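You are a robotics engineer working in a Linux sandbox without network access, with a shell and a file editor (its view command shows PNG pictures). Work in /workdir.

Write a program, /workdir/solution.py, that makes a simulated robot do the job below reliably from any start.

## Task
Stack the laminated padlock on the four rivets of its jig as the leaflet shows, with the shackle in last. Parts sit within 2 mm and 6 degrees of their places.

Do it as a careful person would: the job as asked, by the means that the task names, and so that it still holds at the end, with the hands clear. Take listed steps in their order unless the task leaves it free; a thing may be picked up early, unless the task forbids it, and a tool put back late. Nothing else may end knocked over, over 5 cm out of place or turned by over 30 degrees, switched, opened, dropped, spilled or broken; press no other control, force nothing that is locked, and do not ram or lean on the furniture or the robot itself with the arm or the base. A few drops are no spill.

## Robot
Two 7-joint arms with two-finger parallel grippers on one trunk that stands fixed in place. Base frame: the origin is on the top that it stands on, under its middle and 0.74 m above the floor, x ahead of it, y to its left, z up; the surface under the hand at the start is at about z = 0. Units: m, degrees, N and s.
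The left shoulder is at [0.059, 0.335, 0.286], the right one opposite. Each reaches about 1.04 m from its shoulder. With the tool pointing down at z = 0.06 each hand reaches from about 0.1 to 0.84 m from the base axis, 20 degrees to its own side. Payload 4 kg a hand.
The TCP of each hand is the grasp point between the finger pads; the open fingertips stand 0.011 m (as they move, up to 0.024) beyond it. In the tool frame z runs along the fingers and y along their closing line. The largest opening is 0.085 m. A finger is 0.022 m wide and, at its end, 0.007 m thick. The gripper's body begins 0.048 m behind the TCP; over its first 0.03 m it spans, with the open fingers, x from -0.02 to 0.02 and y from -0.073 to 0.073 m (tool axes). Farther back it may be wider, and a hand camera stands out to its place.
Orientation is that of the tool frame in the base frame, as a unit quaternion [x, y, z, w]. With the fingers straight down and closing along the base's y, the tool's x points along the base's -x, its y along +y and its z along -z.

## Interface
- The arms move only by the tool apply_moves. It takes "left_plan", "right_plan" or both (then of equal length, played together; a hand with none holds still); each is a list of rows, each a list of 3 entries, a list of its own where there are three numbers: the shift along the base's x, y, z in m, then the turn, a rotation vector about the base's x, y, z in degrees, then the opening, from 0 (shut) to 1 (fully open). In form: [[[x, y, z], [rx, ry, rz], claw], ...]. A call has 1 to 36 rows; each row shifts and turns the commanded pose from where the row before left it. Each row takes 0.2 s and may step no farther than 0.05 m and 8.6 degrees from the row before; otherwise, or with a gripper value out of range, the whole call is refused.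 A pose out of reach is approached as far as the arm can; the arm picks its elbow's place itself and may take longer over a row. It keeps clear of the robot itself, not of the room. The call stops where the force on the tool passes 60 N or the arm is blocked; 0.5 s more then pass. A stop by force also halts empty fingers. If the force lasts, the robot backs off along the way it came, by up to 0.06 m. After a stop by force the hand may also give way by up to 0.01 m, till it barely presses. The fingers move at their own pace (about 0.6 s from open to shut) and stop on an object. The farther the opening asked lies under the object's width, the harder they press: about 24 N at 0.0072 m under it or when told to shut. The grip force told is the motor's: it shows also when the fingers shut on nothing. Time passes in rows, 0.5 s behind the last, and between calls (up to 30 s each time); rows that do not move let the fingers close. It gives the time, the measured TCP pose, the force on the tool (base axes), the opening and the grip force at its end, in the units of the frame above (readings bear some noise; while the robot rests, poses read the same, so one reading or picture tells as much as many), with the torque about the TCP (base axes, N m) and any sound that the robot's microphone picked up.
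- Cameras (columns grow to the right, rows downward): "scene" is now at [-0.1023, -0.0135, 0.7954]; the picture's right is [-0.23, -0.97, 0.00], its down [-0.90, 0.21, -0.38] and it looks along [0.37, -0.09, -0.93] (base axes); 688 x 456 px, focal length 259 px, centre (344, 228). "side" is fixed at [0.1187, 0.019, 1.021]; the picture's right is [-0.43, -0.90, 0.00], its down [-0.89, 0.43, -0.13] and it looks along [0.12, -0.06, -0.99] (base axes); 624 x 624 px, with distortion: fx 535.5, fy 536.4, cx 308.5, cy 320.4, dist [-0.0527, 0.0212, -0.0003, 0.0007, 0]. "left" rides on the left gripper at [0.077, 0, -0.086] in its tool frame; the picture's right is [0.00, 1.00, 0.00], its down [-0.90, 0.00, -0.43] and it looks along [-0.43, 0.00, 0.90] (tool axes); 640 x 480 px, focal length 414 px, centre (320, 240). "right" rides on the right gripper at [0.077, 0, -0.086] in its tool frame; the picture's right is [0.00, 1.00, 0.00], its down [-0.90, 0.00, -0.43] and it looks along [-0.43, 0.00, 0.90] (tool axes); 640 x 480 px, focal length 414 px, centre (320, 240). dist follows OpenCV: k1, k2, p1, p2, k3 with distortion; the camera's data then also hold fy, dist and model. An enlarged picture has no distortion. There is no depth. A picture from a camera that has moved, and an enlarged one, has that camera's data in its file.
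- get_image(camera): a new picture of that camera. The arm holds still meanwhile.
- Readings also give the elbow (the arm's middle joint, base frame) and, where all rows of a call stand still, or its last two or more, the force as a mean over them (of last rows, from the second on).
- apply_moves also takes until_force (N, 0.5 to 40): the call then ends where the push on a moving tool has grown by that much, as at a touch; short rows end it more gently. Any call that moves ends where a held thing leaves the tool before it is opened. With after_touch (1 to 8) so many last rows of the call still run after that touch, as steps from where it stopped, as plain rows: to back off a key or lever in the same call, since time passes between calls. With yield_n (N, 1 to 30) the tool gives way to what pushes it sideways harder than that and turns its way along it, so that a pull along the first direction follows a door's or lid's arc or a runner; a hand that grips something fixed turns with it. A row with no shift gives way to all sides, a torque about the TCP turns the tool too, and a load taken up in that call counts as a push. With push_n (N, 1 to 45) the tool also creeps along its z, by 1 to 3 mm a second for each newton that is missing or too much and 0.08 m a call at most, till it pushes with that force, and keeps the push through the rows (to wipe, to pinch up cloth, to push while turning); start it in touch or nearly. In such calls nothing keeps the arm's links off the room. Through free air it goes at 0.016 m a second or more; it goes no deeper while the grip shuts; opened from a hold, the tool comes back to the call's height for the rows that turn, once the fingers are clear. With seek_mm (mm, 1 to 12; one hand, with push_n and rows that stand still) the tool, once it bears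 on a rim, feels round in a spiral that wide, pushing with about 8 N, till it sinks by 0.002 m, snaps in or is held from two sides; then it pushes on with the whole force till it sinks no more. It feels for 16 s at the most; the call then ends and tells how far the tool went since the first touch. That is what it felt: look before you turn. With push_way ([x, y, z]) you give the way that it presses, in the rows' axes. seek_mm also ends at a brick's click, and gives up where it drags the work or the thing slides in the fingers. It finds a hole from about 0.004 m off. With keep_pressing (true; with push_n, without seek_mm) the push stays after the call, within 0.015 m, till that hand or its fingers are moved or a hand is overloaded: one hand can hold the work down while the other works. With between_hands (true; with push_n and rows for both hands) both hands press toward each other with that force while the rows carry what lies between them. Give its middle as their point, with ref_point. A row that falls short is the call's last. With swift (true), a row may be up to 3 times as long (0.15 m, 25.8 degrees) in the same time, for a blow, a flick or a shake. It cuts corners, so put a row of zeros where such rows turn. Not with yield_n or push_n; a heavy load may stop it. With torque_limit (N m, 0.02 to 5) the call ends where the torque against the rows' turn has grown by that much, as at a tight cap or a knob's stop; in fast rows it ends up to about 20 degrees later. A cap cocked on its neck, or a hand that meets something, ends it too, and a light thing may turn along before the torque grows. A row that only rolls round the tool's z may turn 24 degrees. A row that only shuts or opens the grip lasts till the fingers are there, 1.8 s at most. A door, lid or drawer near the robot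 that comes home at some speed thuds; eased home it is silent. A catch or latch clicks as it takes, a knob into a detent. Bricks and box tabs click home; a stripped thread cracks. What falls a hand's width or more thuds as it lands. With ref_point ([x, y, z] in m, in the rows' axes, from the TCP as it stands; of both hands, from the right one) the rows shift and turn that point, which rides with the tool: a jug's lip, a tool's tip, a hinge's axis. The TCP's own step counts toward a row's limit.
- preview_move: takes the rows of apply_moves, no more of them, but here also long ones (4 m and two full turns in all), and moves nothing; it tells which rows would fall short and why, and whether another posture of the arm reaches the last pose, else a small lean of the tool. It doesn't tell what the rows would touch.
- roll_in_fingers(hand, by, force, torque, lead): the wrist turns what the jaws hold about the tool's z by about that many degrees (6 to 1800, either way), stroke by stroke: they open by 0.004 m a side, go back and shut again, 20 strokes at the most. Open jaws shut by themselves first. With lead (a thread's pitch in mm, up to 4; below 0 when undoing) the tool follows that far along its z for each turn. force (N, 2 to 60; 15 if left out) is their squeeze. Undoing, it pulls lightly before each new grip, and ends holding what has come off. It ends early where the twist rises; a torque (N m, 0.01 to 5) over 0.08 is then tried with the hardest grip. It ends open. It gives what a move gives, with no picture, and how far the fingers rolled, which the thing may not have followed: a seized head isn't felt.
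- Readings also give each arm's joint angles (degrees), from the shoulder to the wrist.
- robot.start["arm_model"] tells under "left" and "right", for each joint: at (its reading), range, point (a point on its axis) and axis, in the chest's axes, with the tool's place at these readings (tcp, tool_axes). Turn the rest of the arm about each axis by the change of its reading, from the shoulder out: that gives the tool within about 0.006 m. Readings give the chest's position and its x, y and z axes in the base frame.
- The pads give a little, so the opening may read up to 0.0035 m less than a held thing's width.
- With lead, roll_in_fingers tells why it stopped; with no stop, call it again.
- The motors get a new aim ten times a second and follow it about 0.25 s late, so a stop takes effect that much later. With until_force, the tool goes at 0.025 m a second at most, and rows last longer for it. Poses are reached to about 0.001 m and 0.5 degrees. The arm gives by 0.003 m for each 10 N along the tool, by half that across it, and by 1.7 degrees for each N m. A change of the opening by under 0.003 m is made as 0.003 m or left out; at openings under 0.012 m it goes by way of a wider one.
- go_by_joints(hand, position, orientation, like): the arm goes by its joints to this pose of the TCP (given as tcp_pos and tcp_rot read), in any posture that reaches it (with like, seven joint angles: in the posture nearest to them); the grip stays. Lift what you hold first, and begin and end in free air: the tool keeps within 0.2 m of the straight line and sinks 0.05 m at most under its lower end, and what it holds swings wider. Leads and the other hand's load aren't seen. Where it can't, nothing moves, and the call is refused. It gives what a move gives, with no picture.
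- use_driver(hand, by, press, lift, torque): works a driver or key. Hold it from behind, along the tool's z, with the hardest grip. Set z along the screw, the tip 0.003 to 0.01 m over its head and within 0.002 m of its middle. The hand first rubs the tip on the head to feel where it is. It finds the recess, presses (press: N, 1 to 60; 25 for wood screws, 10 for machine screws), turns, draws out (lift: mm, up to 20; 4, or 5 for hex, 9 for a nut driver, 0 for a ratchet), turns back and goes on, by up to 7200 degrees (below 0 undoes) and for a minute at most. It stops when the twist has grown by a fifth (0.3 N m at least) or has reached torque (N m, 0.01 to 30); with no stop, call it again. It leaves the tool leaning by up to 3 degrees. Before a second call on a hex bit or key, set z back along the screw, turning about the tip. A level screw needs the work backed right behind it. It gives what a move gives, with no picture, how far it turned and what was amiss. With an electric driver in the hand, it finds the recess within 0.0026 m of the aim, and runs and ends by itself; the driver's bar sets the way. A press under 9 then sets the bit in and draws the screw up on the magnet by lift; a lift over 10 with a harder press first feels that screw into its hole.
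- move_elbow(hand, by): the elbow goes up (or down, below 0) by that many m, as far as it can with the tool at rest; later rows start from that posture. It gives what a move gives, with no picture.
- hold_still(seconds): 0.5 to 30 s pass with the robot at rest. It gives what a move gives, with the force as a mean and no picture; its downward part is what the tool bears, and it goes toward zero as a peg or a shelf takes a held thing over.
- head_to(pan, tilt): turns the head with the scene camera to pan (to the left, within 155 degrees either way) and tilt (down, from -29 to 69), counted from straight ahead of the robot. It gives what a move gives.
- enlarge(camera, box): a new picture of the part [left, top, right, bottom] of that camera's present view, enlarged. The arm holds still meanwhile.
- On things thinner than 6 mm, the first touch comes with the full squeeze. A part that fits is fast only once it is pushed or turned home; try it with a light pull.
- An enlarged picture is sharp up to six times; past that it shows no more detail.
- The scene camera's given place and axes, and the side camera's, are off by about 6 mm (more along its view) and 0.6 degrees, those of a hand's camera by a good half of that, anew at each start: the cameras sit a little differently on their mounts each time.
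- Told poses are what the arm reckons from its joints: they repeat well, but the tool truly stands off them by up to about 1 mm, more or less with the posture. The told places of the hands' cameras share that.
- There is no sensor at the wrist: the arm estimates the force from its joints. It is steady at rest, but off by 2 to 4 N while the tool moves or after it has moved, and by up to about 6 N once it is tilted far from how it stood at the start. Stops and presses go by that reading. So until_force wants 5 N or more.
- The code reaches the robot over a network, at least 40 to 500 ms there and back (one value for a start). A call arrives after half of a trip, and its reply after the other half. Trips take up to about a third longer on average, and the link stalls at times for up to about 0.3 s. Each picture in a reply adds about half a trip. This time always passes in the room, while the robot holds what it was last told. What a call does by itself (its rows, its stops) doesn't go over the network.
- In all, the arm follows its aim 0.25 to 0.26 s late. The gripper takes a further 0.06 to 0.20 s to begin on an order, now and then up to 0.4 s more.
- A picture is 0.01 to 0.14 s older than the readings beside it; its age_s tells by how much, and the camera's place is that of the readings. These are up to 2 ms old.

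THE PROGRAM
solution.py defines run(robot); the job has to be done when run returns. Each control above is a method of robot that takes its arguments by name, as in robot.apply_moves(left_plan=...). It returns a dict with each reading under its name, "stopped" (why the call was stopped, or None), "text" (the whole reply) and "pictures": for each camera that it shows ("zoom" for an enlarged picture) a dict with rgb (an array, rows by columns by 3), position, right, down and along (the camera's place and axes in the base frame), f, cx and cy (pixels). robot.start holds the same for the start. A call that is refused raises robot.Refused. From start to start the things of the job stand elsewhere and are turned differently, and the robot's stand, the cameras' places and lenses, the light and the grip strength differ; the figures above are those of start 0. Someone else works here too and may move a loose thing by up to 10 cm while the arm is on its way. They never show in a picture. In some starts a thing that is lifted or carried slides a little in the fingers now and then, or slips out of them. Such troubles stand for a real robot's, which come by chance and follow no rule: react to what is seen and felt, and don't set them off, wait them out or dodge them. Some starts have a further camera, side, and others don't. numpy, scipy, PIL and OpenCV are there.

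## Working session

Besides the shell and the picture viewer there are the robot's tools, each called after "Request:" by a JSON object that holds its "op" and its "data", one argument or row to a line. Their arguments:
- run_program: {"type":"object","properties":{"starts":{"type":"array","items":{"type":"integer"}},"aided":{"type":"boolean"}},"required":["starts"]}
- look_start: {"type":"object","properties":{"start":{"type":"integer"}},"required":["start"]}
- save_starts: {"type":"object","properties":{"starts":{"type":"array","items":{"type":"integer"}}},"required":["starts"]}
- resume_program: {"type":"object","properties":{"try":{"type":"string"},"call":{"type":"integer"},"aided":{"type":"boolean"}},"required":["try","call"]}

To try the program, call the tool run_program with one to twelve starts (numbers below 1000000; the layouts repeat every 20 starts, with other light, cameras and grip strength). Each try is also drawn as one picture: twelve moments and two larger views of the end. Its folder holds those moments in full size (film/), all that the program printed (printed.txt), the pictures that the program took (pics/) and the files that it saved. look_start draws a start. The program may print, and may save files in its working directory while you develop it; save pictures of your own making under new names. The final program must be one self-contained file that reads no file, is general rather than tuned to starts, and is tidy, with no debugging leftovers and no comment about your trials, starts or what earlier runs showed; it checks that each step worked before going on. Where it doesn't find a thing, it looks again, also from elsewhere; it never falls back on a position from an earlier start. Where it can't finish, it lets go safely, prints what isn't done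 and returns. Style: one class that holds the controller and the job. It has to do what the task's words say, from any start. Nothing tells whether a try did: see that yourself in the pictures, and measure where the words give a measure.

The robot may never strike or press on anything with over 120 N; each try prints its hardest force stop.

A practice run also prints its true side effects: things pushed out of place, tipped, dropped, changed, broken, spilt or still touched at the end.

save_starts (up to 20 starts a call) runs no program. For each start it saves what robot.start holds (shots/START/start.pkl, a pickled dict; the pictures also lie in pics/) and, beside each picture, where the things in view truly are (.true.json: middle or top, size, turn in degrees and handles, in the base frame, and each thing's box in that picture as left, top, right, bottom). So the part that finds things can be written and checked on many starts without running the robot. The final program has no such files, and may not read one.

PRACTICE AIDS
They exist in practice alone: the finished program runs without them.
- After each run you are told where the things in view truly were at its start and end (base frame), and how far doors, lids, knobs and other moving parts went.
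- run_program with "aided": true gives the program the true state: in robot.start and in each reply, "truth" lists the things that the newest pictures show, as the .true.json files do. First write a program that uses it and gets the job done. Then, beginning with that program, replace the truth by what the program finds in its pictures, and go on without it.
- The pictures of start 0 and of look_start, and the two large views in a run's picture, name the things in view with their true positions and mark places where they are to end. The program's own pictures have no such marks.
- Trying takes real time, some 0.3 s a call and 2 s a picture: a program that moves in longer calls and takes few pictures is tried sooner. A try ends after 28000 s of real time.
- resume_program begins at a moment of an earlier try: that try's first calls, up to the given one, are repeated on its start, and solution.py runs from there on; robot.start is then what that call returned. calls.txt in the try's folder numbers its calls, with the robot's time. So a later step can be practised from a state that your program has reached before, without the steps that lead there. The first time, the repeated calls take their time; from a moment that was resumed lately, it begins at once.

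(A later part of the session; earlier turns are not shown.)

```bash
cd /workdir && wc -l src/main.py && diff src/main.py src/main_ctx6a.py && echo same && sed -n 1,420p src/main.py
```

```text
1393 src/main.py
same
"""Stack the laminated padlock on the four rivets of its jig.

Lengths are in mm, angles in degrees, and poses are 4 x 4 matrices in the base
frame. A part's origin is the middle of its underside, with x along its length.

The hand cameras, calibrated on the finger pads, do all the seeing: colour tells
where a part may lie, and its modelled edges, fitted to the picture, tell what it
is and how it lies. The same fit measures each part in the fingers against the
jig before it is lowered, and on the stack after it is let go.
"""
from collections import Counter, namedtuple
from contextlib import suppress
from functools import lru_cache, partial
from itertools import islice, product

import cv2
import numpy as np
from numpy.linalg import inv, norm
from scipy.spatial.transform import Rotation


# ---------------------------------------------------------------------- poses

def shift(x=0., y=0., z=0.):
    pose = np.eye(4)
    pose[:3, 3] = x, y, z
    return pose


def turn(axes, angles):
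    pose = np.eye(4)
    pose[:3, :3] = Rotation.from_euler(axes, angles, degrees=True).as_matrix()
    return pose


def carry(pose, points):
    return np.asarray(points) @ pose[:3, :3].T + pose[:3, 3]


def gap(to, start):
    """The shift and the rotation vector that lead from one pose to another."""
    rotation = Rotation.from_matrix(to[:3, :3] @ start[:3, :3].T)
    return np.r_[to[:3, 3] - start[:3, 3], rotation.as_rotvec(degrees=True)]


def nudge(pose, step):
    """The pose moved by a step of the form that gap gives."""
    moved = shift(*pose[:3, 3] + step[:3])
    moved[:3, :3] = Rotation.from_rotvec(step[3:], degrees=True).as_matrix() @ pose[:3, :3]
    return moved


def unit(vectors):
    return vectors / norm(vectors, axis=-1, keepdims=True)


# --------------------------------------------------------------------- shapes

# A shape is a tuple of these. A prism is a rounded rectangle drawn out along z,
# with a chamfer at either end (None where that end shows no edge).
Prism = namedtuple('Prism', 'x y half_x half_y radius bottom top chamfers holes',
                   defaults=((0, 0), ()))
Bow = namedtuple('Bow', 'span radius z')
Line = namedtuple('Line', 'start end count')
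EDGE_STEP = 1.2


def rod(x, y, radius, bottom, top, chamfers=(0, 0)):
    return Prism(x, y, radius, radius, radius, bottom, top, chamfers)


def plan_distance(prism, points):
    x = np.abs(points[..., 0] - prism.x) - prism.half_x + prism.radius
    y = np.abs(points[..., 1] - prism.y) - prism.half_y + prism.radius
    return corner_distance(x, y) - prism.radius


def corner_distance(a, b):
    return np.hypot(np.maximum(a, 0), np.maximum(b, 0)) + np.minimum(np.maximum(a, b), 0)


def distance(shape, points):
    """The signed distance of points from a shape."""
    nearest, z = np.full(points.shape[:-1], 1e3), points[..., 2]
    for piece in shape:
        if isinstance(piece, Bow):
            radial = np.hypot(points[..., 0], np.maximum(z - piece.z, 0)) - piece.span
            aside = np.hypot(points[..., 1], np.minimum(z - piece.z, 0))
            nearest = np.minimum(nearest, np.hypot(radial, aside) - piece.radius)
        elif isinstance(piece, Prism):
            plan = plan_distance(piece, points)
            for hole in piece.holes:
                plan = np.maximum(plan, -plan_distance(hole, points))
            height = np.maximum(piece.bottom - z, z - piece.top)
            nearest = np.minimum(nearest, corner_distance(plan, height))
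    return nearest


@lru_cache(maxsize=512)
def outline(prism, step):
    """Points round a prism's plan, and their outward normals."""
    half = np.array([prism.half_x, prism.half_y])
    straight = half - prism.radius
    count = max(int(1.57 * prism.radius / step), 2 if straight.any() else 5)
    points, normals = [], []
    for side, (x, y) in enumerate(((1, 0), (0, 1), (-1, 0), (0, -1))):
        angle = (side + (np.arange(count) + .5) / count) * np.pi / 2
        outward = np.c_[np.cos(angle), np.sin(angle)]
        length = straight[1 - side % 2]
        along = np.linspace(-length, length, 2 * int(2 * length / step) + 1)[1::2]
        points += [np.sign(outward) * straight + prism.radius * outward,
                   half * (x, y) + np.outer(along, (-y, x))]
        normals += [outward, np.tile((x, y), (len(along), 1))]
    return np.vstack(points) + (prism.x, prism.y), np.vstack(normals)


def bow_line(bow, step):
    """Points along the middle of a bow, and their tangents."""
    angle = np.linspace(0, np.pi, int(np.pi * bow.span / step))
    x, z = np.cos(angle), np.sin(angle)
    return np.c_[bow.span * x, 0 * x, bow.z + bow.span * z], np.c_[-z, 0 * x, x]


@lru_cache(maxsize=64)
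def skin(shape, step=4.):
    """Points spread over the outside of a shape."""
    points = []
    for piece in shape:
        if isinstance(piece, Bow):
            middle, tangents = bow_line(piece, step)
            for offset in (np.cross(tangents, (0, 1, 0)), np.array([0, 1, 0])):
                points += [middle + piece.radius * offset, middle - piece.radius * offset]
        else:
            plan = outline(piece, step)[0]
            heights = np.linspace(piece.bottom, piece.top, int((piece.top - piece.bottom) / step) + 2)
            points += [np.c_[plan, np.full(len(plan), z)] for z in heights]
    return np.vstack(points)


def rim_edges(prism, side, eye, step):
    """Yield the rims of a prism (side 1) or of a hole (side -1) that show from the eye."""
    plan, normals = outline(prism, step)
    normals = side * normals
    outside = ((eye[:2] - plan) * normals).sum(1)
    for z, chamfer, up in zip((prism.bottom, prism.top), prism.chamfers, (-1, 1)):
        if chamfer is not None:
            above = (eye[2] - z) * up
            wall, face, bevel = outside > 0, above > 0, outside + above > 0
            inset = chamfer * np.where(wall, bevel & ~face, ~bevel)
            points = np.c_[plan - normals * inset[:, None], z - up * (chamfer - inset)]
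            yield points[wall | face], np.c_[-normals[:, 1], normals[:, 0], 0 * inset][wall | face]


def flank_edges(prism, eye, step):
    """Yield the two sides of a prism's silhouette."""
    low, high = (chamfer or 0 for chamfer in prism.chamfers)
    z = np.arange(prism.bottom + low + .8, prism.top - high - .4, step)
    straight = np.array([prism.half_x, prism.half_y]) - prism.radius
    for corner, side in product(product((1, -1), repeat=2), (1, -1)):
        centre = (prism.x, prism.y) + straight * corner
        x, y = eye[:2] - centre
        if len(z) > 3 and np.hypot(x, y) > 1.5 * prism.radius:
            angle = np.arctan2(y, x) + side * np.arccos(prism.radius / np.hypot(x, y))
            outward = np.array([np.cos(angle), np.sin(angle)])
            if (outward * corner > 0).all():
                foot = centre + prism.radius * outward
                yield np.c_[np.tile(foot, (len(z), 1)), z], np.tile((0., 0., 1.), (len(z), 1))


def edges(shape, eye, step=EDGE_STEP):
    """Points and tangents of the edges that a shape turns to the eye."""
    found = []
    for piece in shape:
        if isinstance(piece, Line):
            tangent = unit(np.subtract(piece.end, piece.start))
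            found.append((np.linspace(*piece), np.tile(tangent, (piece.count, 1))))
        elif isinstance(piece, Bow):
            middle, tangents = bow_line(piece, step)
            aside = piece.radius * unit(np.cross(tangents, eye - middle))
            found += [(middle + aside, tangents), (middle - aside, tangents)]
        else:
            found += rim_edges(piece, 1, eye, step)
            for hole in piece.holes:
                found += rim_edges(hole, -1, eye, step)
            found += flank_edges(piece, eye, step)
    return tuple(np.vstack(column) for column in zip(*found))


def hidden(points, eye, shape, margin, reach):
    """Which points have the shape between them and the eye, within reach of them."""
    steps = np.r_[.7, 1.4, np.arange(2.2, 12, 1.2), np.arange(13, reach, 3)]
    rays = points[:, None] + unit(eye - points)[:, None] * steps[:, None]
    return (distance(shape, rays) < margin).any(1)


# ---------------------------------------------------------------- the padlock

RIVETS = tuple(product((26.6, -26.6), (11.5, -11.5)))
RIVET_TOP = 68.
JIG_TOP = 16.
LEVELS = np.array([0., 9., 17.])  # the table, the boards on it, the rails on those


def plate(*holes, size=(32, 17, 4.7), thickness=4, chamfer=.45):
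    """A plate with the four rivet holes and further ones, given as the plans of prisms."""
    depth = (0, thickness, (chamfer, chamfer))
    plans = [(x, y, 2.4, 2.4, 2.4) for x, y in RIVETS] + list(holes)
    return (Prism(0, 0, *size, *depth, tuple(Prism(*plan, *depth) for plan in plans)),)


PINS = tuple(rod(x, y, 2, JIG_TOP, RIVET_TOP, (None, 1.5)) for x, y in RIVETS)
SHAPES = {
    'jig': (Prism(0, 0, 55, 37.5, 3, 0, JIG_TOP - 1, (None, 0)),
            Prism(0, 0, 54, 36.5, 2, 0, JIG_TOP, (None, 0)), *PINS),
    'bumper': plate((0, 0, 8.35, 8.35, 8.35), size=(35, 20, 7), thickness=7, chamfer=.9),
    'body plate': plate((0, 0, 8.4, 8.4, 8.4)),
    'window plate': plate((0, 0, 24.4, 6, 1.2)),
    'top plate': plate((19.1, 0, 5.1, 5.1, 5.1), (-19.1, 0, 5.1, 5.1, 5.1)),
    'core': (rod(0, 0, 7.95, 0, 27, (.7, .7)), rod(0, 0, 2.5, 27, 34, (None, 1.3))),
    'bar': (Prism(0, 0, 13.45, 5.5, 2, 0, 12, (.9, .9), (rod(0, 0, 2.9, 0, 12, (.85, .85)),)),),
    'shackle': (rod(19.1, 0, 4.7, 0, 48.3, (1, None)), rod(-19.1, 0, 4.7, 0, 48.3, (1, None)),
                Bow(19.1, 4.7, 48.3)),
}
PLATES = ('body plate', 'window plate', 'top plate')
LAYERS = ('bumper', *PLATES)
SHACKLE_BLOCK = (Prism(0, 0, 34, 14, 2, 0, 14, (None, 0)),)  # in which the shackle stands
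LEAFLET = (Prism(150, 0, 150, 210, 1, -130, 0),)  # from its lower edge up its slope
LEAFLET_SLOPE = 63.

# The leaflet's steps: each part, and the height at which it sits on the jig.
STEPS = (('bumper', 16), *(('body plate', z) for z in range(23, 43, 4)), ('core', 16),
         ('window plate', 43), ('bar', 43), ('window plate', 47), ('window plate', 51),
         ('top plate', 55), ('top plate', 59), ('shackle', 43))


def raised(shape, z):
    return tuple(p._replace(bottom=p.bottom + z, top=p.top + z, holes=raised(p.holes, z)) for p in shape)


def stack(count):
    """The stack after so many steps, as a shape with only its uppermost edges, and its height."""
    layers = [raised(SHAPES[kind], seat) for kind, seat in STEPS[:count] if kind in LAYERS]
    if not layers:
        return SHAPES['jig'][:2], JIG_TOP
    (top,) = layers[-1]
    return (top, Prism(0, 0, 32, 17, 4.7, JIG_TOP, top.bottom, (None, None))), top.top


# Where a part can be pinched: the point, the jaws' closing line, the width there, how far
# below the point the fingers end, and a cost. The dearest are kept for parts that lie awkwardly.
Pinch = namedtuple('Pinch', 'point line width depth cost')
X, Y, Z = (1, 0, 0), (0, 1, 0), (0, 0, 1)
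AWKWARD = 6


def layer_pinches(length, width, z, depth):
    return (Pinch((0, 0, z), X, length, depth, 0), Pinch((0, 0, z), Y, width, depth, 3),
            *(Pinch((0, y, z), X, length, depth, AWKWARD) for y in (-13, 13)),
            *(Pinch((x, 0, z), Y, width, depth, AWKWARD) for x in (-18, 18)))


PINCHES = {
    'bumper': layer_pinches(70, 40, 3.5, 3.5),
    **dict.fromkeys(PLATES, layer_pinches(64, 34, 2, 5.5)),
    'core': (*(Pinch((0, 0, 23), tuple(turn('z', angle)[:3, 0]), 16, 4, 0) for angle in range(0, 180, 30)),
             Pinch((0, 0, 17), Z, 34, 7, AWKWARD)),
    'bar': (Pinch((0, 0, 8.5), Y, 11, 3.5, 0), Pinch((0, 0, 8.5), X, 27, 3.5, 3),
            Pinch((0, 0, 6), Z, 12, 3.5, AWKWARD)),
    'shackle': (Pinch((0, 0, 40), X, 47.6, 9, 0), Pinch((0, 0, 67.4), Z, 9.4, 9, AWKWARD),
                *(Pinch((x, 0, 40), X, 9.4, 9, AWKWARD) for x in (-19.1, 19.1))),
}

UPRIGHT, ON_SIDE, ON_END = np.eye(4), turn('x', 90), turn('y', 90)


def spun(rests, yaws=(0, -5, 5)):
    return tuple(turn('z', yaw) @ rest for rest in rests for yaw in yaws)


# How things show from above: the kinds that look alike, their colour, the height of what
# shows that colour, the ways they may rest (the first of these gives the footprint), and
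# the least shares of the footprint and of the edges that must be seen.
Look = namedtuple('Look', 'kinds colour height rests footprint edges', defaults=(.35, .48))
LOOKS = (Look(('jig',), 'jig', 16, spun([UPRIGHT]), .65, .33),
         Look(('bumper',), 'blue', 17, spun([UPRIGHT])),
         Look(PLATES, 'metal', 15, spun([UPRIGHT])),
         Look(('core',), 'yellow', 17, (UPRIGHT, *spun([ON_SIDE], range(0, 360, 15)))),
         Look(('bar',), 'red', 12, spun([UPRIGHT, ON_SIDE, ON_END], range(0, 180, 15))),
         Look(('shackle',), 'grey', 74, spun([UPRIGHT], (0, -6, 6, -12, 12))),
         Look(('shackle',), 'grey', 12, spun([ON_SIDE], (0, -6, 6, -12, 12))))
LEANS = [(x, y) for x, y in product(range(-90, 91, 15), repeat=2) if x * y == 0 or max(abs(x), abs(y)) < 45]
ANY_WAY = spun([turn('xy', lean) for lean in LEANS], np.arange(0, 180, 7.5))

# The workplace as a grid of points, and the points over it from which it is searched.
GRID_STEP = 1.5
GRID = np.dstack(np.meshgrid(np.arange(40, 630, GRID_STEP), np.arange(-580, 580, GRID_STEP), indexing='ij'))
LOOKOUTS = ((350, 330, 450), (350, 90, 450), (270, 200, 380), (420, 200, 380),
            (420, 420, 380), (300, 0, 380), (300, 450, 380), (180, 110, 380))

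# ------------------------------------------------------------------ the robot

SIDES = {'left': 1, 'right': -1}
SHOULDERS = {hand: np.array([60., 333. * side, 286.]) for hand, side in SIDES.items()}
UPPER_ARM, FOREARM, WRIST = 421., 314., 310.
JOINT_RANGE = np.array([(-125, 3, -90, 18, -91, -112, -163), (125, 95, 90, 142, 91, 112, 163)])
JOINT_EASE = np.array([20, 8, 1, 20, 50, 12, 25])  # this near its end a joint is strained
COLUMNS = (rod(60, 330, 48, 0, 380), rod(60, -330, 48, 0, 380), rod(0, 0, 55, 0, 800))
FULL_OPENING = 85.
DOWN = turn('y', 180)
MOUNT = shift(76.8, 0, -85.9) @ turn('YZ', (-25.53, 90))  # a hand's camera in its tool frame
TRAVEL_HEIGHT = 145.
TILTS = (0, 10, -10, 20, -20, 32, -32, 37, -37, 45, -45, 53, -53, 58, -58)
TOUCH = 7.  # N


def tip(opening):
    """How far the fingertips stand beyond the TCP; they swing on links of 57 mm."""
    return np.sqrt(57 ** 2 - (opening / 2 - 5) ** 2) - 32.2


def fingers(opening):
    """Pad, backing and linkage of both fingers, in the tool frame."""
    y, z = opening / 2, tip(opening)
    return tuple(piece for side in (1, -1) for piece in (
        Prism(0, side * (y + 3.3), 11, 3.3, .5, z - 38, z),
        Prism(0, side * (y + 10.5), 8, 4, .5, z - 45, z - 6.5),
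        Prism(0, side * (y + 19), 16, 18, 1, z - 70, z - 39)))


def gripper_body(opening):
    """Palm, wrist and camera, in the tool frame."""
    return (Prism(0, 0, 20, 73, 5, -80, tip(opening) - 57), rod(0, 0, 45, -350, -75),
            Prism(75, 0, 33, 32, 20, -130, -72))


def pad_edges(opening):
    """The straight edges that the finger pads show to the hand's camera."""
    z, lines = tip(opening), []
    for side in (1, -1):
        face, seam, back, near, far = side * (opening / 2 + np.array([0, 1.43, 6.5, 2.2, 5.8]))
        lines += [Line((-11, face, z - 30), (-11, face, z - 6), 20),
                  Line((-6, face, z), (6, face, z), 14),
                  Line((11, seam, z - 35), (11, seam, z - 6), 20),
                  Line((11, back, z - 35), (11, back, z - 6), 20),
                  Line((11, near, z - 37.5), (11, far, z - 37.5), 10),
                  Line((9, near, z - .67), (9, far, z - .67), 10)]
    return tuple(lines)


Picture = namedtuple('Picture', 'rgb pose focal centre slopes muted', defaults=(False,))
Fit = namedtuple('Fit', 'evidence score pose')
Part = namedtuple('Part', 'kind pose')
Grip = namedtuple('Grip', Pinch._fields + ('side', 'tilt'))
Plan = namedtuple('Plan', 'cost hand part grip goal final')


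class PadlockJob:
    """The controller of both arms, and the job that it does with them."""

    def __init__(self, robot):
        self.robot = robot
        self.tool, self.reading, self.opening, self.joints = {}, {}, {}, {}
        self.offsets = {hand: [] for hand in SIDES}  # of a hand's place in pictures from its reading
        self.read(robot.start)
        self.aim = dict(self.tool)
        self.asked = dict.fromkeys(SIDES, FULL_OPENING)
        self.mount_errors = {hand: [] for hand in SIDES}
        self.working = None  # the hand that is out of its parking place
        self.jig = None
        self.block = None
        self.leaflet = None
        self.paper = np.empty((0, 2))  # where the leaflet was seen, cast on the table
        self.bare = np.zeros(GRID.shape[:2], bool)  # where the table was seen to be free
        self.loose = []
        self.carried = None  # the plan whose part is in the fingers
        self.done = 0
        self.setbacks = Counter()

    # ------------------------------------------------------------------ the job

    def run(self):
        try:
            self.set_out()
            while self.done < len(STEPS):
                self.setbacks['tries'] += 1
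                if self.setbacks['tries'] > 15:
                    raise RuntimeError(f'the {STEPS[self.done][0]} did not get to its place')
                self.advance()
            print('The padlock is stacked.')
        except (RuntimeError, self.robot.Refused) as trouble:
            print(f'Stopped: {trouble}. Not stacked:', ', '.join(kind for kind, _ in STEPS[self.done:]))
        with suppress(RuntimeError, self.robot.Refused):
            self.put_back()
            self.change_to(None)

    def set_out(self):
        """Bring both arms into their working posture, calibrate the cameras and survey."""
        for hand in SIDES:
            self.move(hand, [shift(z=max(350 - self.aim[hand][2, 3], 0)) @ self.aim[hand]])
        for hand, side in SIDES.items():
            self.straighten(hand, self.view(hand, 350, 330 * side))
        for hand, side in SIDES.items():
            self.change_to(hand)
            for y in (330, 90):
                self.travel(hand, self.view(hand, 350, y * side))
                self.scan(hand)

    def advance(self):
        """One try at bringing the next part to its seat, or a move nearer to it."""
        step, (kind, _) = self.done, STEPS[self.done]
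        if not self.search(kind, self.wanted()[kind] - 1):
            raise RuntimeError('the jig was not found' if self.jig is None else f'no {kind} was found')
        if self.done > step:
            return
        unseen, plan = self.missing()[kind], self.choose(kind)
        if plan is None:
            self.setbacks['plans'] += 1
            near = next(self.middle(part) for part in self.loose if part.kind == kind)
            self.forget(near)
        else:
```

```bash
cd /workdir && sed -n 420,900p src/main.py
```

```text
        else:
            held = self.pick(plan)
            if held is not None and plan.final:
                self.insert(plan, held)
            elif held is not None:
                self.set_down(plan, held, plan.goal)
            near = self.tool[plan.hand][:3, 3]
        self.search(kind, unseen, near)

    def pick(self, plan):
        """Take the part as planned; gives its pose in the tool frame, or None."""
        hand, (kind, expected), grip = plan.hand, plan.part, plan.grip
        self.setbacks[hand, grip] += 1
        self.set_jaws(hand, self.wide(grip))
        if not self.travel(hand, self.hover(self.grasp(plan.part, grip))):
            return None
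        self.loose = [part for part in self.loose if part is not plan.part]
        part = self.inspect(hand, plan.part)
        if part is None:
            return None
        grasp = self.grasp(part, grip)
        if part.kind != kind or norm(gap(part.pose, expected)[3:]) > 12 or \
                self.clearance(grasp, self.wide(grip)) < self.least_room() - .5:
            self.loose.append(part)
            return None
        reached = self.feel(hand, [grasp @ shift(z=-35), grasp @ shift(z=-10), grasp], (8, 5, 2))
        held = inv(self.tool[hand]) @ part.pose
        if reached:
            self.squeeze(hand, grip.width - 10)
        if not (reached and self.holds(hand, grip)):
            self.let_go(hand, self.wide(grip))
            return None
        self.carried = plan._replace(part=part)
        self.move(hand, [shift(z=20) @ self.aim[hand]], 8)
        return shift(y=-carry(held, grip.point)[1]) @ held

    def insert(self, plan, gripped):
        """Line the held part up over the rivets, lower it and let go; failing that, take it back."""
        hand, on_jig = plan.hand, inv(self.jig) @ plan.goal
        rise = shift(z=RIVET_TOP + 8 - on_jig[2, 3])
        if self.holds(hand, plan.grip):
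            self.travel(hand, rise @ plan.goal @ inv(gripped), 35)
        for aside in ((0, 0), (0, 0), (-1, 0), (1, 0), (0, 1), (0, -1), (-2, 0), (2, 0)):
            held = self.line_up(plan, gripped, rise @ on_jig)
            if held is None:
                break
            seated = self.jig @ on_jig @ inv(held)
            if self.lower(plan, shift(*seated[:2, :2] @ aside) @ seated):
                self.carried = None
            if not (self.carried and self.holds(hand, plan.grip)):
                self.set_jaws(hand, plan.grip.width + 5)
            self.move(hand, [shift(z=(rise @ seated - self.aim[hand])[2, 3]) @ self.aim[hand]], 10)
            if not self.carried:
                self.confirm(hand)
                return
        self.put_back()

    def line_up(self, plan, gripped, on_jig):
        """Bring the held part to a pose on the jig by sight; gives its pose in the tool, or None."""
        hand = plan.hand
        for _ in range(4):
            held = self.measure(plan, gripped) if self.holds(hand, plan.grip) else None
            if held is None:
                return None
            there = self.jig @ on_jig @ inv(held)
            if norm(gap(there, self.tool[hand])) < 3:
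                break
            self.move(hand, [there], 10)
        return held

    def lower(self, plan, seated):
        """Go down till the part or the fingertips land; tells whether that was low enough."""
        hand, left_over = plan.hand, self.left_over(seated, plan.grip, self.stack_top() + self.jig[2, 3])
        ways = [(RIVET_TOP + 4 - STEPS[self.done][1], 2), (self.way_in() + 2, 4), (left_over - 3, 2)]
        for force in (TOUCH, 2 * TOUCH, 2 * TOUCH):
            before = self.tool[hand][2, 3] - seated[2, 3]
            heights, steps = zip(*[way for way in ways if way[0] < before] or ways[-1:])
            unstopped = self.move(hand, [shift(z=height) @ seated for height in heights], steps, force)
            height = self.tool[hand][2, 3] - seated[2, 3]
            if not self.holds(hand, plan.grip):
                break
            if height < left_over + (2.8 if left_over else 2):
                return True
            if unstopped or (force > TOUCH and before - height < 1.5):
                break
        return False

    def confirm(self, hand):
        """See that the part of this step is down on its seat, and if so count the step as done."""
        kind, seat = STEPS[self.done]
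        cloud = np.vstack([skin(SHAPES[kind]) + (0, 0, seat), skin(stack(self.done)[0] + PINS)])
        judge = self.judge_layer if kind in LAYERS else self.judge_insert
        for last in (False, True):
            there, down = judge(self.look(hand, carry(self.jig, cloud), 6), hand, kind, seat)
            if down or last or not there:
                break
            self.tamp(hand, kind, seat)
        if down:
            self.done += 1
            self.setbacks.clear()
        return down

    def judge_layer(self, picture, hand, kind, seat):
        """Whether a layer is on the rivets, and whether it is down; then it also places the jig."""
        goal = self.jig @ shift(z=seat)
        guesses = [shift(z=z) @ goal for z in (0, 2, -2, 4, -4, 7)]
        _, score, pose = self.locate(picture, SHAPES[kind], guesses, 1.6, (1, 1, 4, 3, 3, 3),
                                     self.jig_screens(hand))
        # A picture tells less about the distance along its line of sight than across it.
        sight, error = unit(goal[:3, 3] - picture.pose[:3, 3]), gap(pose, goal)
        along, across = abs(error[:3] @ sight), norm(np.cross(error[:3], sight))
        down = score > .35 and along < (2.3 if kind in PLATES else 6) and across < 2 and norm(error[3:]) < 6
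        if down:
            self.place_jig(pose @ shift(z=-seat))
        return score > .5 and norm(error[:2]) < 3 and error[2] > 0, down

    def judge_insert(self, picture, hand, kind, seat):
        """Whether a part that the stack guides is in its opening, and whether it is down."""
        self.track_jig(picture, hand, Part(kind, self.jig @ shift(z=seat)))
        goal = self.jig @ shift(z=seat)
        _, score, pose = self.best([self.fit(picture, SHAPES[kind], shift(z=z) @ goal, (.4, .4, 1, 1, 1, 3),
                                             self.jig_screens(hand)) for z in range(0, 14, 2)])
        return score > .55, score > .55 and gap(pose, goal)[2] < (4.5 if kind == 'core' else 2.8)

    def tamp(self, hand, kind, seat):
        """Press a part that stands proud of its seat with the shut fingertips."""
        top = self.jig @ shift(z=seat + skin(SHAPES[kind])[:, 2].max() + tip(0))
        pose = min((top @ turn('z', yaw) @ DOWN for yaw in (90, -90)), key=partial(self.strain, hand))
        if self.travel(hand, shift(z=40) @ pose):
            self.set_jaws(hand, 0)
            self.move(hand, [shift(z=18) @ pose, shift(z=-2) @ pose], (5, 1.5), 2 * TOUCH)
            self.move(hand, [shift(z=40) @ pose], 10)
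            self.set_jaws(hand, FULL_OPENING)

    def set_down(self, plan, held, pose):
        """Put the held part down away from the jig."""
        hand, there = plan.hand, pose @ inv(held)
        if self.holds(hand, plan.grip):
            self.travel(hand, shift(z=30) @ there, 35)
        if self.holds(hand, plan.grip):
            self.feel(hand, [shift(z=8) @ there, shift(z=-1.5) @ there], (5, 1.5))
            self.let_go(hand, self.wide(plan.grip))
            self.loose.append(Part(plan.part.kind, pose))
        else:  # it has fallen, maybe on other parts
            self.forget(self.tool[hand][:3, 3])
        self.carried = None

    def put_back(self):
        """Return the part in the fingers, if there is one, to where it was taken from."""
        plan = self.carried
        if plan:
            self.set_down(plan, inv(self.grasp(plan.part, plan.grip)) @ plan.part.pose, plan.part.pose)

    def way_in(self):
        """How far above its seat the part of this step begins to be guided."""
        kind, seat = STEPS[self.done]
        return (RIVET_TOP if kind in LAYERS else max(self.stack_top(), seat + 7)) - seat

    @staticmethod
    def left_over(pose, grip, floor):
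        """How far short of a tool pose the fingertips land on a floor."""
        return max(floor - carry(pose, skin(fingers(grip.width)))[:, 2].min(), 0)

    def stack_top(self):
        return stack(self.done)[1]

    # ----------------------------------------------------------------- planning

    def choose(self, kind):
        """The cheapest plan that brings a part of this kind on, by a detour if need be."""
        parts, spots = [part for part in self.loose if part.kind == kind], self.free_spots()
        parts = [part for part in parts if not self.covered(part)] or parts
        direct = self.uncrowded([plan for part in parts for plan in self.onward(part, spots)], 12)
        return self.first_in_reach(direct) or self.first_in_reach(self.detours(parts[0], spots))

    def covered(self, part):
        offsets = [self.middle(other) - self.middle(part) for other in self.loose]
        return any(norm(offset[:2]) < 40 and offset[2] > 2 for offset in offsets)

    def onward(self, part, spots):
        """The ways to take a part to its seat, or to stand it up on a spot if it is lying."""
        seat = self.jig @ shift(z=STEPS[self.done][1])
        plans = list(self.plans(part, [seat, seat @ turn('z', 180)], True))
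        if abs(part.pose[2, 2]) < .7 and part.kind != 'shackle':
            standing = [shift(*spot) @ turn('z', yaw) for spot in spots for yaw in range(0, 360, 45)]
            plans += self.plans(part, standing, False)
        return plans

    def detours(self, part, spots):
        """The ways to lay a part on a spot, turned so that there is a way onward from there."""
        plans = []
        for spot, yaw in product(spots, range(0, 360, 45)):
            laid = self.resting(Part(part.kind, turn('z', yaw) @ self.squared(part)), spot, 0)
            for after in self.uncrowded(self.onward(Part(part.kind, laid), [spot]), 2, part)[:1]:
                plans += [plan._replace(cost=plan.cost + after.cost) for plan in self.plans(part, [laid], False)]
        return self.uncrowded(plans, 12)

    def free_spots(self):
        """A few points of the bare table with room round them, near the jig by preference."""
        room = GRID_STEP * cv2.distanceTransform(np.pad(self.bare, 1).astype(np.uint8), cv2.DIST_L2, 5)[1:-1, 1:-1]
        for part in self.known():
            room = np.minimum(room, norm(GRID - self.middle(part)[:2], axis=2) - 35)
        merit = np.minimum(room, 60) - norm((GRID - self.jig[:2, 3]) * (1, .4), axis=2) / 20
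        spots = []
        while len(spots) < 4 and merit[room > 35].max(initial=-np.inf) > -np.inf:
            spots.append(GRID[room > 35][merit[room > 35].argmax()])
            merit[norm(GRID - spots[-1], axis=2) < 130] = -np.inf
        return spots

    def plans(self, part, goals, final):
        """Yield the ways, with their costs, to take a part to one of some poses."""
        for pinch, side, tilt in product(PINCHES[part.kind], (1, -1), TILTS):
            grip, slope = Grip(*pinch, side, tilt), abs(part.pose[2, :3] @ pinch.line)
            if slope > .45 or (pinch.cost == AWKWARD and self.setbacks['tries'] < 2):
                continue
            grasp, ends = self.grasp(part, grip), goals
            if final and part.kind == 'core':  # it is round: only the fingers need be square
                line = np.degrees(np.arctan2(pinch.line[1], pinch.line[0]))
                ends = [goal @ turn('z', angle - line) for goal in goals for angle in (0, 90)]
            for hand in SIDES:
                taking = (max(self.strain(hand, grasp), self.strain(hand, self.hover(grasp)))
                          + 3 * (hand != self.working) + pinch.cost + 10 * slope
                          + 2 * self.setbacks[hand, grip] + abs(tilt) / 5)
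                for goal in ends if taking < np.inf else ():
                    there = goal @ inv(part.pose) @ grasp
                    lean = np.degrees(np.arccos(np.clip(-there[2, 2], -1, 1)))
                    cost = taking + self.strain(hand, there) + lean / 5 if lean < 60 else np.inf
                    if cost < np.inf:
                        rolls = [self.polar(hand, pose)[3] for pose in (self.aim[hand], grasp, there)]
                        yield Plan(cost + np.abs(np.diff(rolls)).sum() / 120, hand, part, grip, goal, final)

    def uncrowded(self, plans, count, but=None):
        """About so many of the cheapest plans that touch nothing, with crowding in their costs."""
        clear, taking = [], {}
        for plan in sorted(plans, key=lambda plan: plan.cost):
            if len(clear) >= 3 * count or (len(clear) >= count and plan.cost > clear[0].cost + 8):
                break
            grasp, key = self.grasp(plan.part, plan.grip), (id(plan.part), plan.grip)
            if key not in taking:
                poses = [grasp @ shift(z=-back) for back in (0, 25, 50, 70)]
                taking[key] = self.crowding(poses, self.wide(plan.grip), but or plan.part)
            there = plan.goal @ inv(plan.part.pose) @ grasp
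            short = self.left_over(there, plan.grip, self.stack_top() + self.jig[2, 3] if plan.final else 0)
            if taking[key] < np.inf and short < (self.way_in() - 3.5 if plan.final else 10):
                poses = [shift(z=short + z) @ there for z in (0, 25)]
                putting = self.crowding(poses, plan.grip.width + 5, but or plan.part) + short * (not plan.final)
                if putting < np.inf:
                    clear.append(plan._replace(cost=plan.cost + max(taking[key], putting)))
        return sorted(clear, key=lambda plan: plan.cost)

    def first_in_reach(self, plans):
        for plan in plans:
            self.change_to(plan.hand)
            if self.in_reach(plan):
                return plan
        return None

    def grasp(self, part, grip):
        """The tool pose that makes this grip on a part."""
        point, closing = carry(part.pose, grip.point), grip.side * part.pose[:3, :3] @ grip.line
        ahead = unit(np.cross(closing, (0, 0, 1)))
        frame = shift(*point)
        frame[:3, :3] = np.c_[ahead, closing, np.cross(ahead, closing)]
        lowest, lying = self.lowest(part), abs(part.pose[2, 2]) < .7
        floor = LEVELS[1] if abs(lowest - LEVELS[2]) < 3 else lowest
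        depth = min(7 if lying else grip.depth, point[2] - floor - abs(closing[2]) * (grip.width / 2 + 7))
        # Set the lowest corner of the pads that deep, with their overlap centred on the point.
        depth = max(depth, 1)
        sin, cos = np.sin(np.radians(abs(grip.tilt))), np.cos(np.radians(grip.tilt))
        overlap = min(depth / max(sin * cos, 1e-6), 22 / cos)
        along = (11 * cos + depth * sin / cos - overlap / 2) * np.sign(grip.tilt)
        pose = frame @ shift(along, 0, 11 * sin - depth) @ turn('y', 180 - grip.tilt) @ shift(z=-tip(grip.width))
        if lying and pose[:3, 2] @ part.pose[:3, 2] < -.4:  # fit to stand it up: stay above its underside
            beyond = -carry(inv(part.pose) @ pose, skin(fingers(grip.width)))[:, 2].min()
            pose = shift(*part.pose[:3, 2] * max(beyond + .7, 0)) @ pose
        return pose

    @staticmethod
    def hover(grasp):
        return grasp @ shift(z=-70)

    @staticmethod
    def wide(grip):
        return min(grip.width + 11, FULL_OPENING)

    @staticmethod
    def lowest(part):
        return carry(part.pose, skin(SHAPES[part.kind]))[:, 2].min()

    @staticmethod
    def middle(part):
        points = skin(SHAPES[part.kind])
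        return carry(part.pose, (points.min(0) + points.max(0)) / 2)

    def resting(self, part, spot, level):
        """A part's pose, shifted so that it rests on a level with its middle over a spot."""
        return shift(*spot - self.middle(part)[:2], level - self.lowest(part)) @ part.pose

    def least_room(self):
        """The least room asked round the fingers; where no plan is found, they may nudge things."""
        return .5 - 1.5 * np.clip(self.setbacks['plans'] - 1, 0, 3)

    def crowding(self, poses, opening, but):
        """A cost for how near some poses take the hand to other things; infinite if it touches."""
        room, cost = np.inf, 0
        for pose in poses:
            room = min(room, self.clearance(pose, opening, but))
            if room < self.least_room():
                return np.inf
            body = carry(pose, skin(gripper_body(opening), 15.))
            cost = max(cost, 6 * (distance(COLUMNS, body).min() < 5))
        return cost + max(5 - room, 0)

    def clearance(self, pose, opening, but=None):
        """The room between the hand and everything known, less a margin for the large things."""
        over_jig = norm(pose[:2, 3] - self.jig[:2, 3]) < 45
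        things = [carry(self.jig, skin(PINS if over_jig else SHAPES['jig'] + self.stack_screen()[0]))]
        things += [carry(part.pose, skin(SHAPES[part.kind])) for part in self.loose if part is not but]
        if self.block is not None:
            things.append(carry(self.block, skin(SHACKLE_BLOCK)))
        room = distance(fingers(opening) + gripper_body(opening), carry(inv(pose), np.vstack(things))).min()
        return min(room, self.headroom(pose, opening))

    def headroom(self, pose, opening):
        """The room left by the table, the leaflet and the bounds of the workplace."""
        body = carry(pose, skin(gripper_body(opening), 15.))
        room = [body[:, 2].min() - 22, 665 - np.abs(body[:, 1]).max()]
        if self.jig is not None:
            room.append(self.jig[0, 3] + 325 - body[:, 0].max())
        if self.leaflet is not None:
            for points, margin in ((body, 10), (carry(pose, skin(fingers(opening), 15.)), 3)):
                room.append(distance(LEAFLET, carry(inv(self.leaflet), points)).min() - margin)
        return min(room)

    def in_reach(self, plan):
        """Ask the arm whether it can follow a plan from where it stands."""
        hand, grasp = plan.hand, self.grasp(plan.part, plan.grip)
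        there = plan.goal @ inv(plan.part.pose) @ grasp
        poses = self.route(hand, self.aim[hand], self.hover(grasp)) + [grasp] + self.route(hand, grasp, there)
        try:
            reply = self.robot.preview_move(**{hand + '_plan': self.rows(hand, poses, 1e4, 90)})
        except self.robot.Refused:
            return False
        return 'every row is in reach' in reply['text']

    # ---------------------------------------------------------- arms and fingers

    def read(self, reply):
        for hand in SIDES:
            self.reading[hand] = np.multiply(reply[hand + '_tcp_pos'], 1000)
            self.tool[hand] = shift(*self.reading[hand] + np.median(self.offsets[hand] or [np.zeros(3)], axis=0))
            self.tool[hand][:3, :3] = Rotation.from_quat(reply[hand + '_tcp_rot']).as_matrix()
            self.opening[hand] = reply[hand + '_opening'] * 1000
            self.joints[hand] = reply[hand + '_joint angles']

    def rows(self, hand, poses, steps, swing=8.):
        rows = []
        for start, end, step in zip([self.aim[hand]] + poses, poses, np.broadcast_to(steps, len(poses))):
            way = gap(end, start)
            count = int(max(norm(way[:3]) / step, norm(way[3:]) / swing)) + 1
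            row = [(way[:3] / count / 1000).tolist(), (way[3:] / count).tolist(),
                   float(self.asked[hand] / FULL_OPENING)]
            rows += [row] * count
        return rows

    def move(self, hand, poses, steps=45., touch=None):
        """Go through poses, by at most so many mm a row; tells whether the hand arrived."""
        rows = self.rows(hand, poses, steps)
        options = {'until_force': touch} if touch else {}
        for first in range(0, len(rows), 36):
            reply = self.robot.apply_moves(**{hand + '_plan': rows[first:first + 36]}, **options)
            self.read(reply)
            if reply['stopped']:
                break
        miss = gap(self.tool[hand], poses[-1])
        arrived = not reply['stopped'] and norm(miss) < 8
        self.aim[hand] = nudge(poses[-1], miss / 2) if arrived else self.tool[hand]
        return arrived

    def feel(self, hand, poses, steps):
        """Go through poses unless something is in the way; tells whether the hand got near."""
        for _ in range(2):
            self.move(hand, poses, steps, TOUCH)
            short = norm(gap(self.tool[hand], poses[-1])[:3])
            if short < 2:
                break
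            poses, steps = poses[-1:], steps[-1:]
        return short < 5

    def set_jaws(self, hand, opening):
        """Bring empty fingers to an opening."""
        for _ in range(3):
            self.asked[hand] = opening
            if abs(self.opening[hand] - opening) < 2:
                return
            self.move(hand, [self.aim[hand]] * 2)
        if abs(self.opening[hand] - opening) > 3.5:
            raise RuntimeError(f'the {hand} fingers do not follow')

    def squeeze(self, hand, opening):
        self.asked[hand] = max(opening, 0)
        self.move(hand, [self.aim[hand]] * 3)

    def holds(self, hand, grip):
        return abs(self.opening[hand] - grip.width) < 3.5

    def let_go(self, hand, opening):
        """Open the fingers and draw them away along their length."""
        self.set_jaws(hand, opening)
        self.move(hand, [self.aim[hand] @ shift(z=-45)], 12)

    @staticmethod
    def posture(hand, pose):
        """The joint angles that reach a pose with the elbow up; the left arm mirrors the right."""
        mirror = np.diag([1., -SIDES[hand], 1.])
        x, y, z = mirror @ (carry(pose, (0, 0, -WRIST)) - SHOULDERS[hand])
        far = np.clip(norm((x, y, z)), UPPER_ARM - FOREARM + 1, UPPER_ARM + FOREARM - .1)
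        bearing, lift, bend = np.degrees([
            np.arctan2(y, x),
            np.arctan2(np.hypot(x, y), z) - np.arccos((far ** 2 + UPPER_ARM ** 2 - FOREARM ** 2) / (2 * far * UPPER_ARM)),
            np.arccos((far ** 2 - UPPER_ARM ** 2 - FOREARM ** 2) / (2 * UPPER_ARM * FOREARM))])
        wrist = turn('ZY', (bearing, lift + bend))[:3, :3].T @ mirror @ pose[:3, :3] @ mirror
        twist = np.degrees(np.arctan(wrist[1, 2] / (wrist[0, 2] or 1e-9)))
        rest = turn('z', -twist)[:3, :3] @ wrist
        flex, roll = np.degrees([np.arctan2(rest[0, 2], rest[2, 2]), np.arctan2(rest[1, 0], rest[1, 1])])
        return np.array([bearing, lift, 0, bend, -twist, flex, -roll % 360 - 180])

    def strain(self, hand, pose):
        """A cost for how near a pose takes the joints to their ends; infinite beyond them."""
        joints = self.posture(hand, pose)
        room = np.minimum(joints - JOINT_RANGE[0], JOINT_RANGE[1] - joints)
        return 3 * np.maximum(1 - room / JOINT_EASE, 0).sum() if room.min() > 0 else np.inf

    @staticmethod
    def polar(hand, pose):
        """A pose as the wrist's range and bearing, the TCP's height, and yaw, roll and tilt."""
        x, y, _ = carry(pose, (0, 0, -WRIST)) - SHOULDERS[hand]
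        bearing = np.degrees(np.arctan2(y, x))
        yaw, roll, tilt = Rotation.from_matrix((pose @ DOWN)[:3, :3]).as_euler('ZXY', degrees=True)
        yaw = bearing + SIDES[hand] * (SIDES[hand] * (yaw - bearing) % 360)
        return np.array([np.hypot(x, y), bearing, pose[2, 3], yaw, roll, tilt])

    @staticmethod
    def from_polar(hand, polar):
        pose, bearing = shift(z=polar[2]) @ turn('ZXY', polar[3:]) @ DOWN, np.radians(polar[1])
        wrist = SHOULDERS[hand][:2] + polar[0] * np.array([np.cos(bearing), np.sin(bearing)])
        pose[:2, 3] = wrist + WRIST * pose[:2, 2]
        return pose

    def route(self, hand, start, end):
        """Poses that lead up, round the shoulder without winding the wrist, and down."""
        options = []
        for height, reach in product((TRAVEL_HEIGHT, 220, 300), (1000, 400, 300)):
            first, last = self.polar(hand, start), self.polar(hand, end)
            first[2], last[2] = max(first[2], height), max(last[2], height)
            count = int(np.abs((last - first) / (100, 12, 100, 30, 20, 20)).max()) + 2
            way = np.linspace(first, last, count)
            way[:, 0] = np.minimum(way[:, 0], reach)
            poses = [self.from_polar(hand, polar) for polar in (first, *way, last)]
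            room = min(self.headroom(pose, 60) for pose in poses[1:-1])
            options.append((room, poses[1:-1] if reach == 1000 else poses))
            if room > 0:
                break
        return max(options, key=lambda option: option[0])[1] + [end]

    def travel(self, hand, pose, step=45.):
        """Go to a pose over the top of everything, with the elbow up and so clear of the walls."""
        if abs(self.joints[hand][2]) > 30:
            with suppress(self.robot.Refused):
                self.read(self.robot.move_elbow(hand=hand, by=.3))
        return self.move(hand, self.route(hand, self.aim[hand], pose), step)

    def straighten(self, hand, pose):
        """Go to a pose by the joints, so as to end with the elbow up and the wrist unwound."""
        try:
            self.read(self.robot.go_by_joints(
                hand=hand, position=(pose[:3, 3] / 1000).tolist(),
                orientation=Rotation.from_matrix(pose[:3, :3]).as_quat().tolist(),
                like=self.posture(hand, pose).tolist()))
        except self.robot.Refused:
            return False
```

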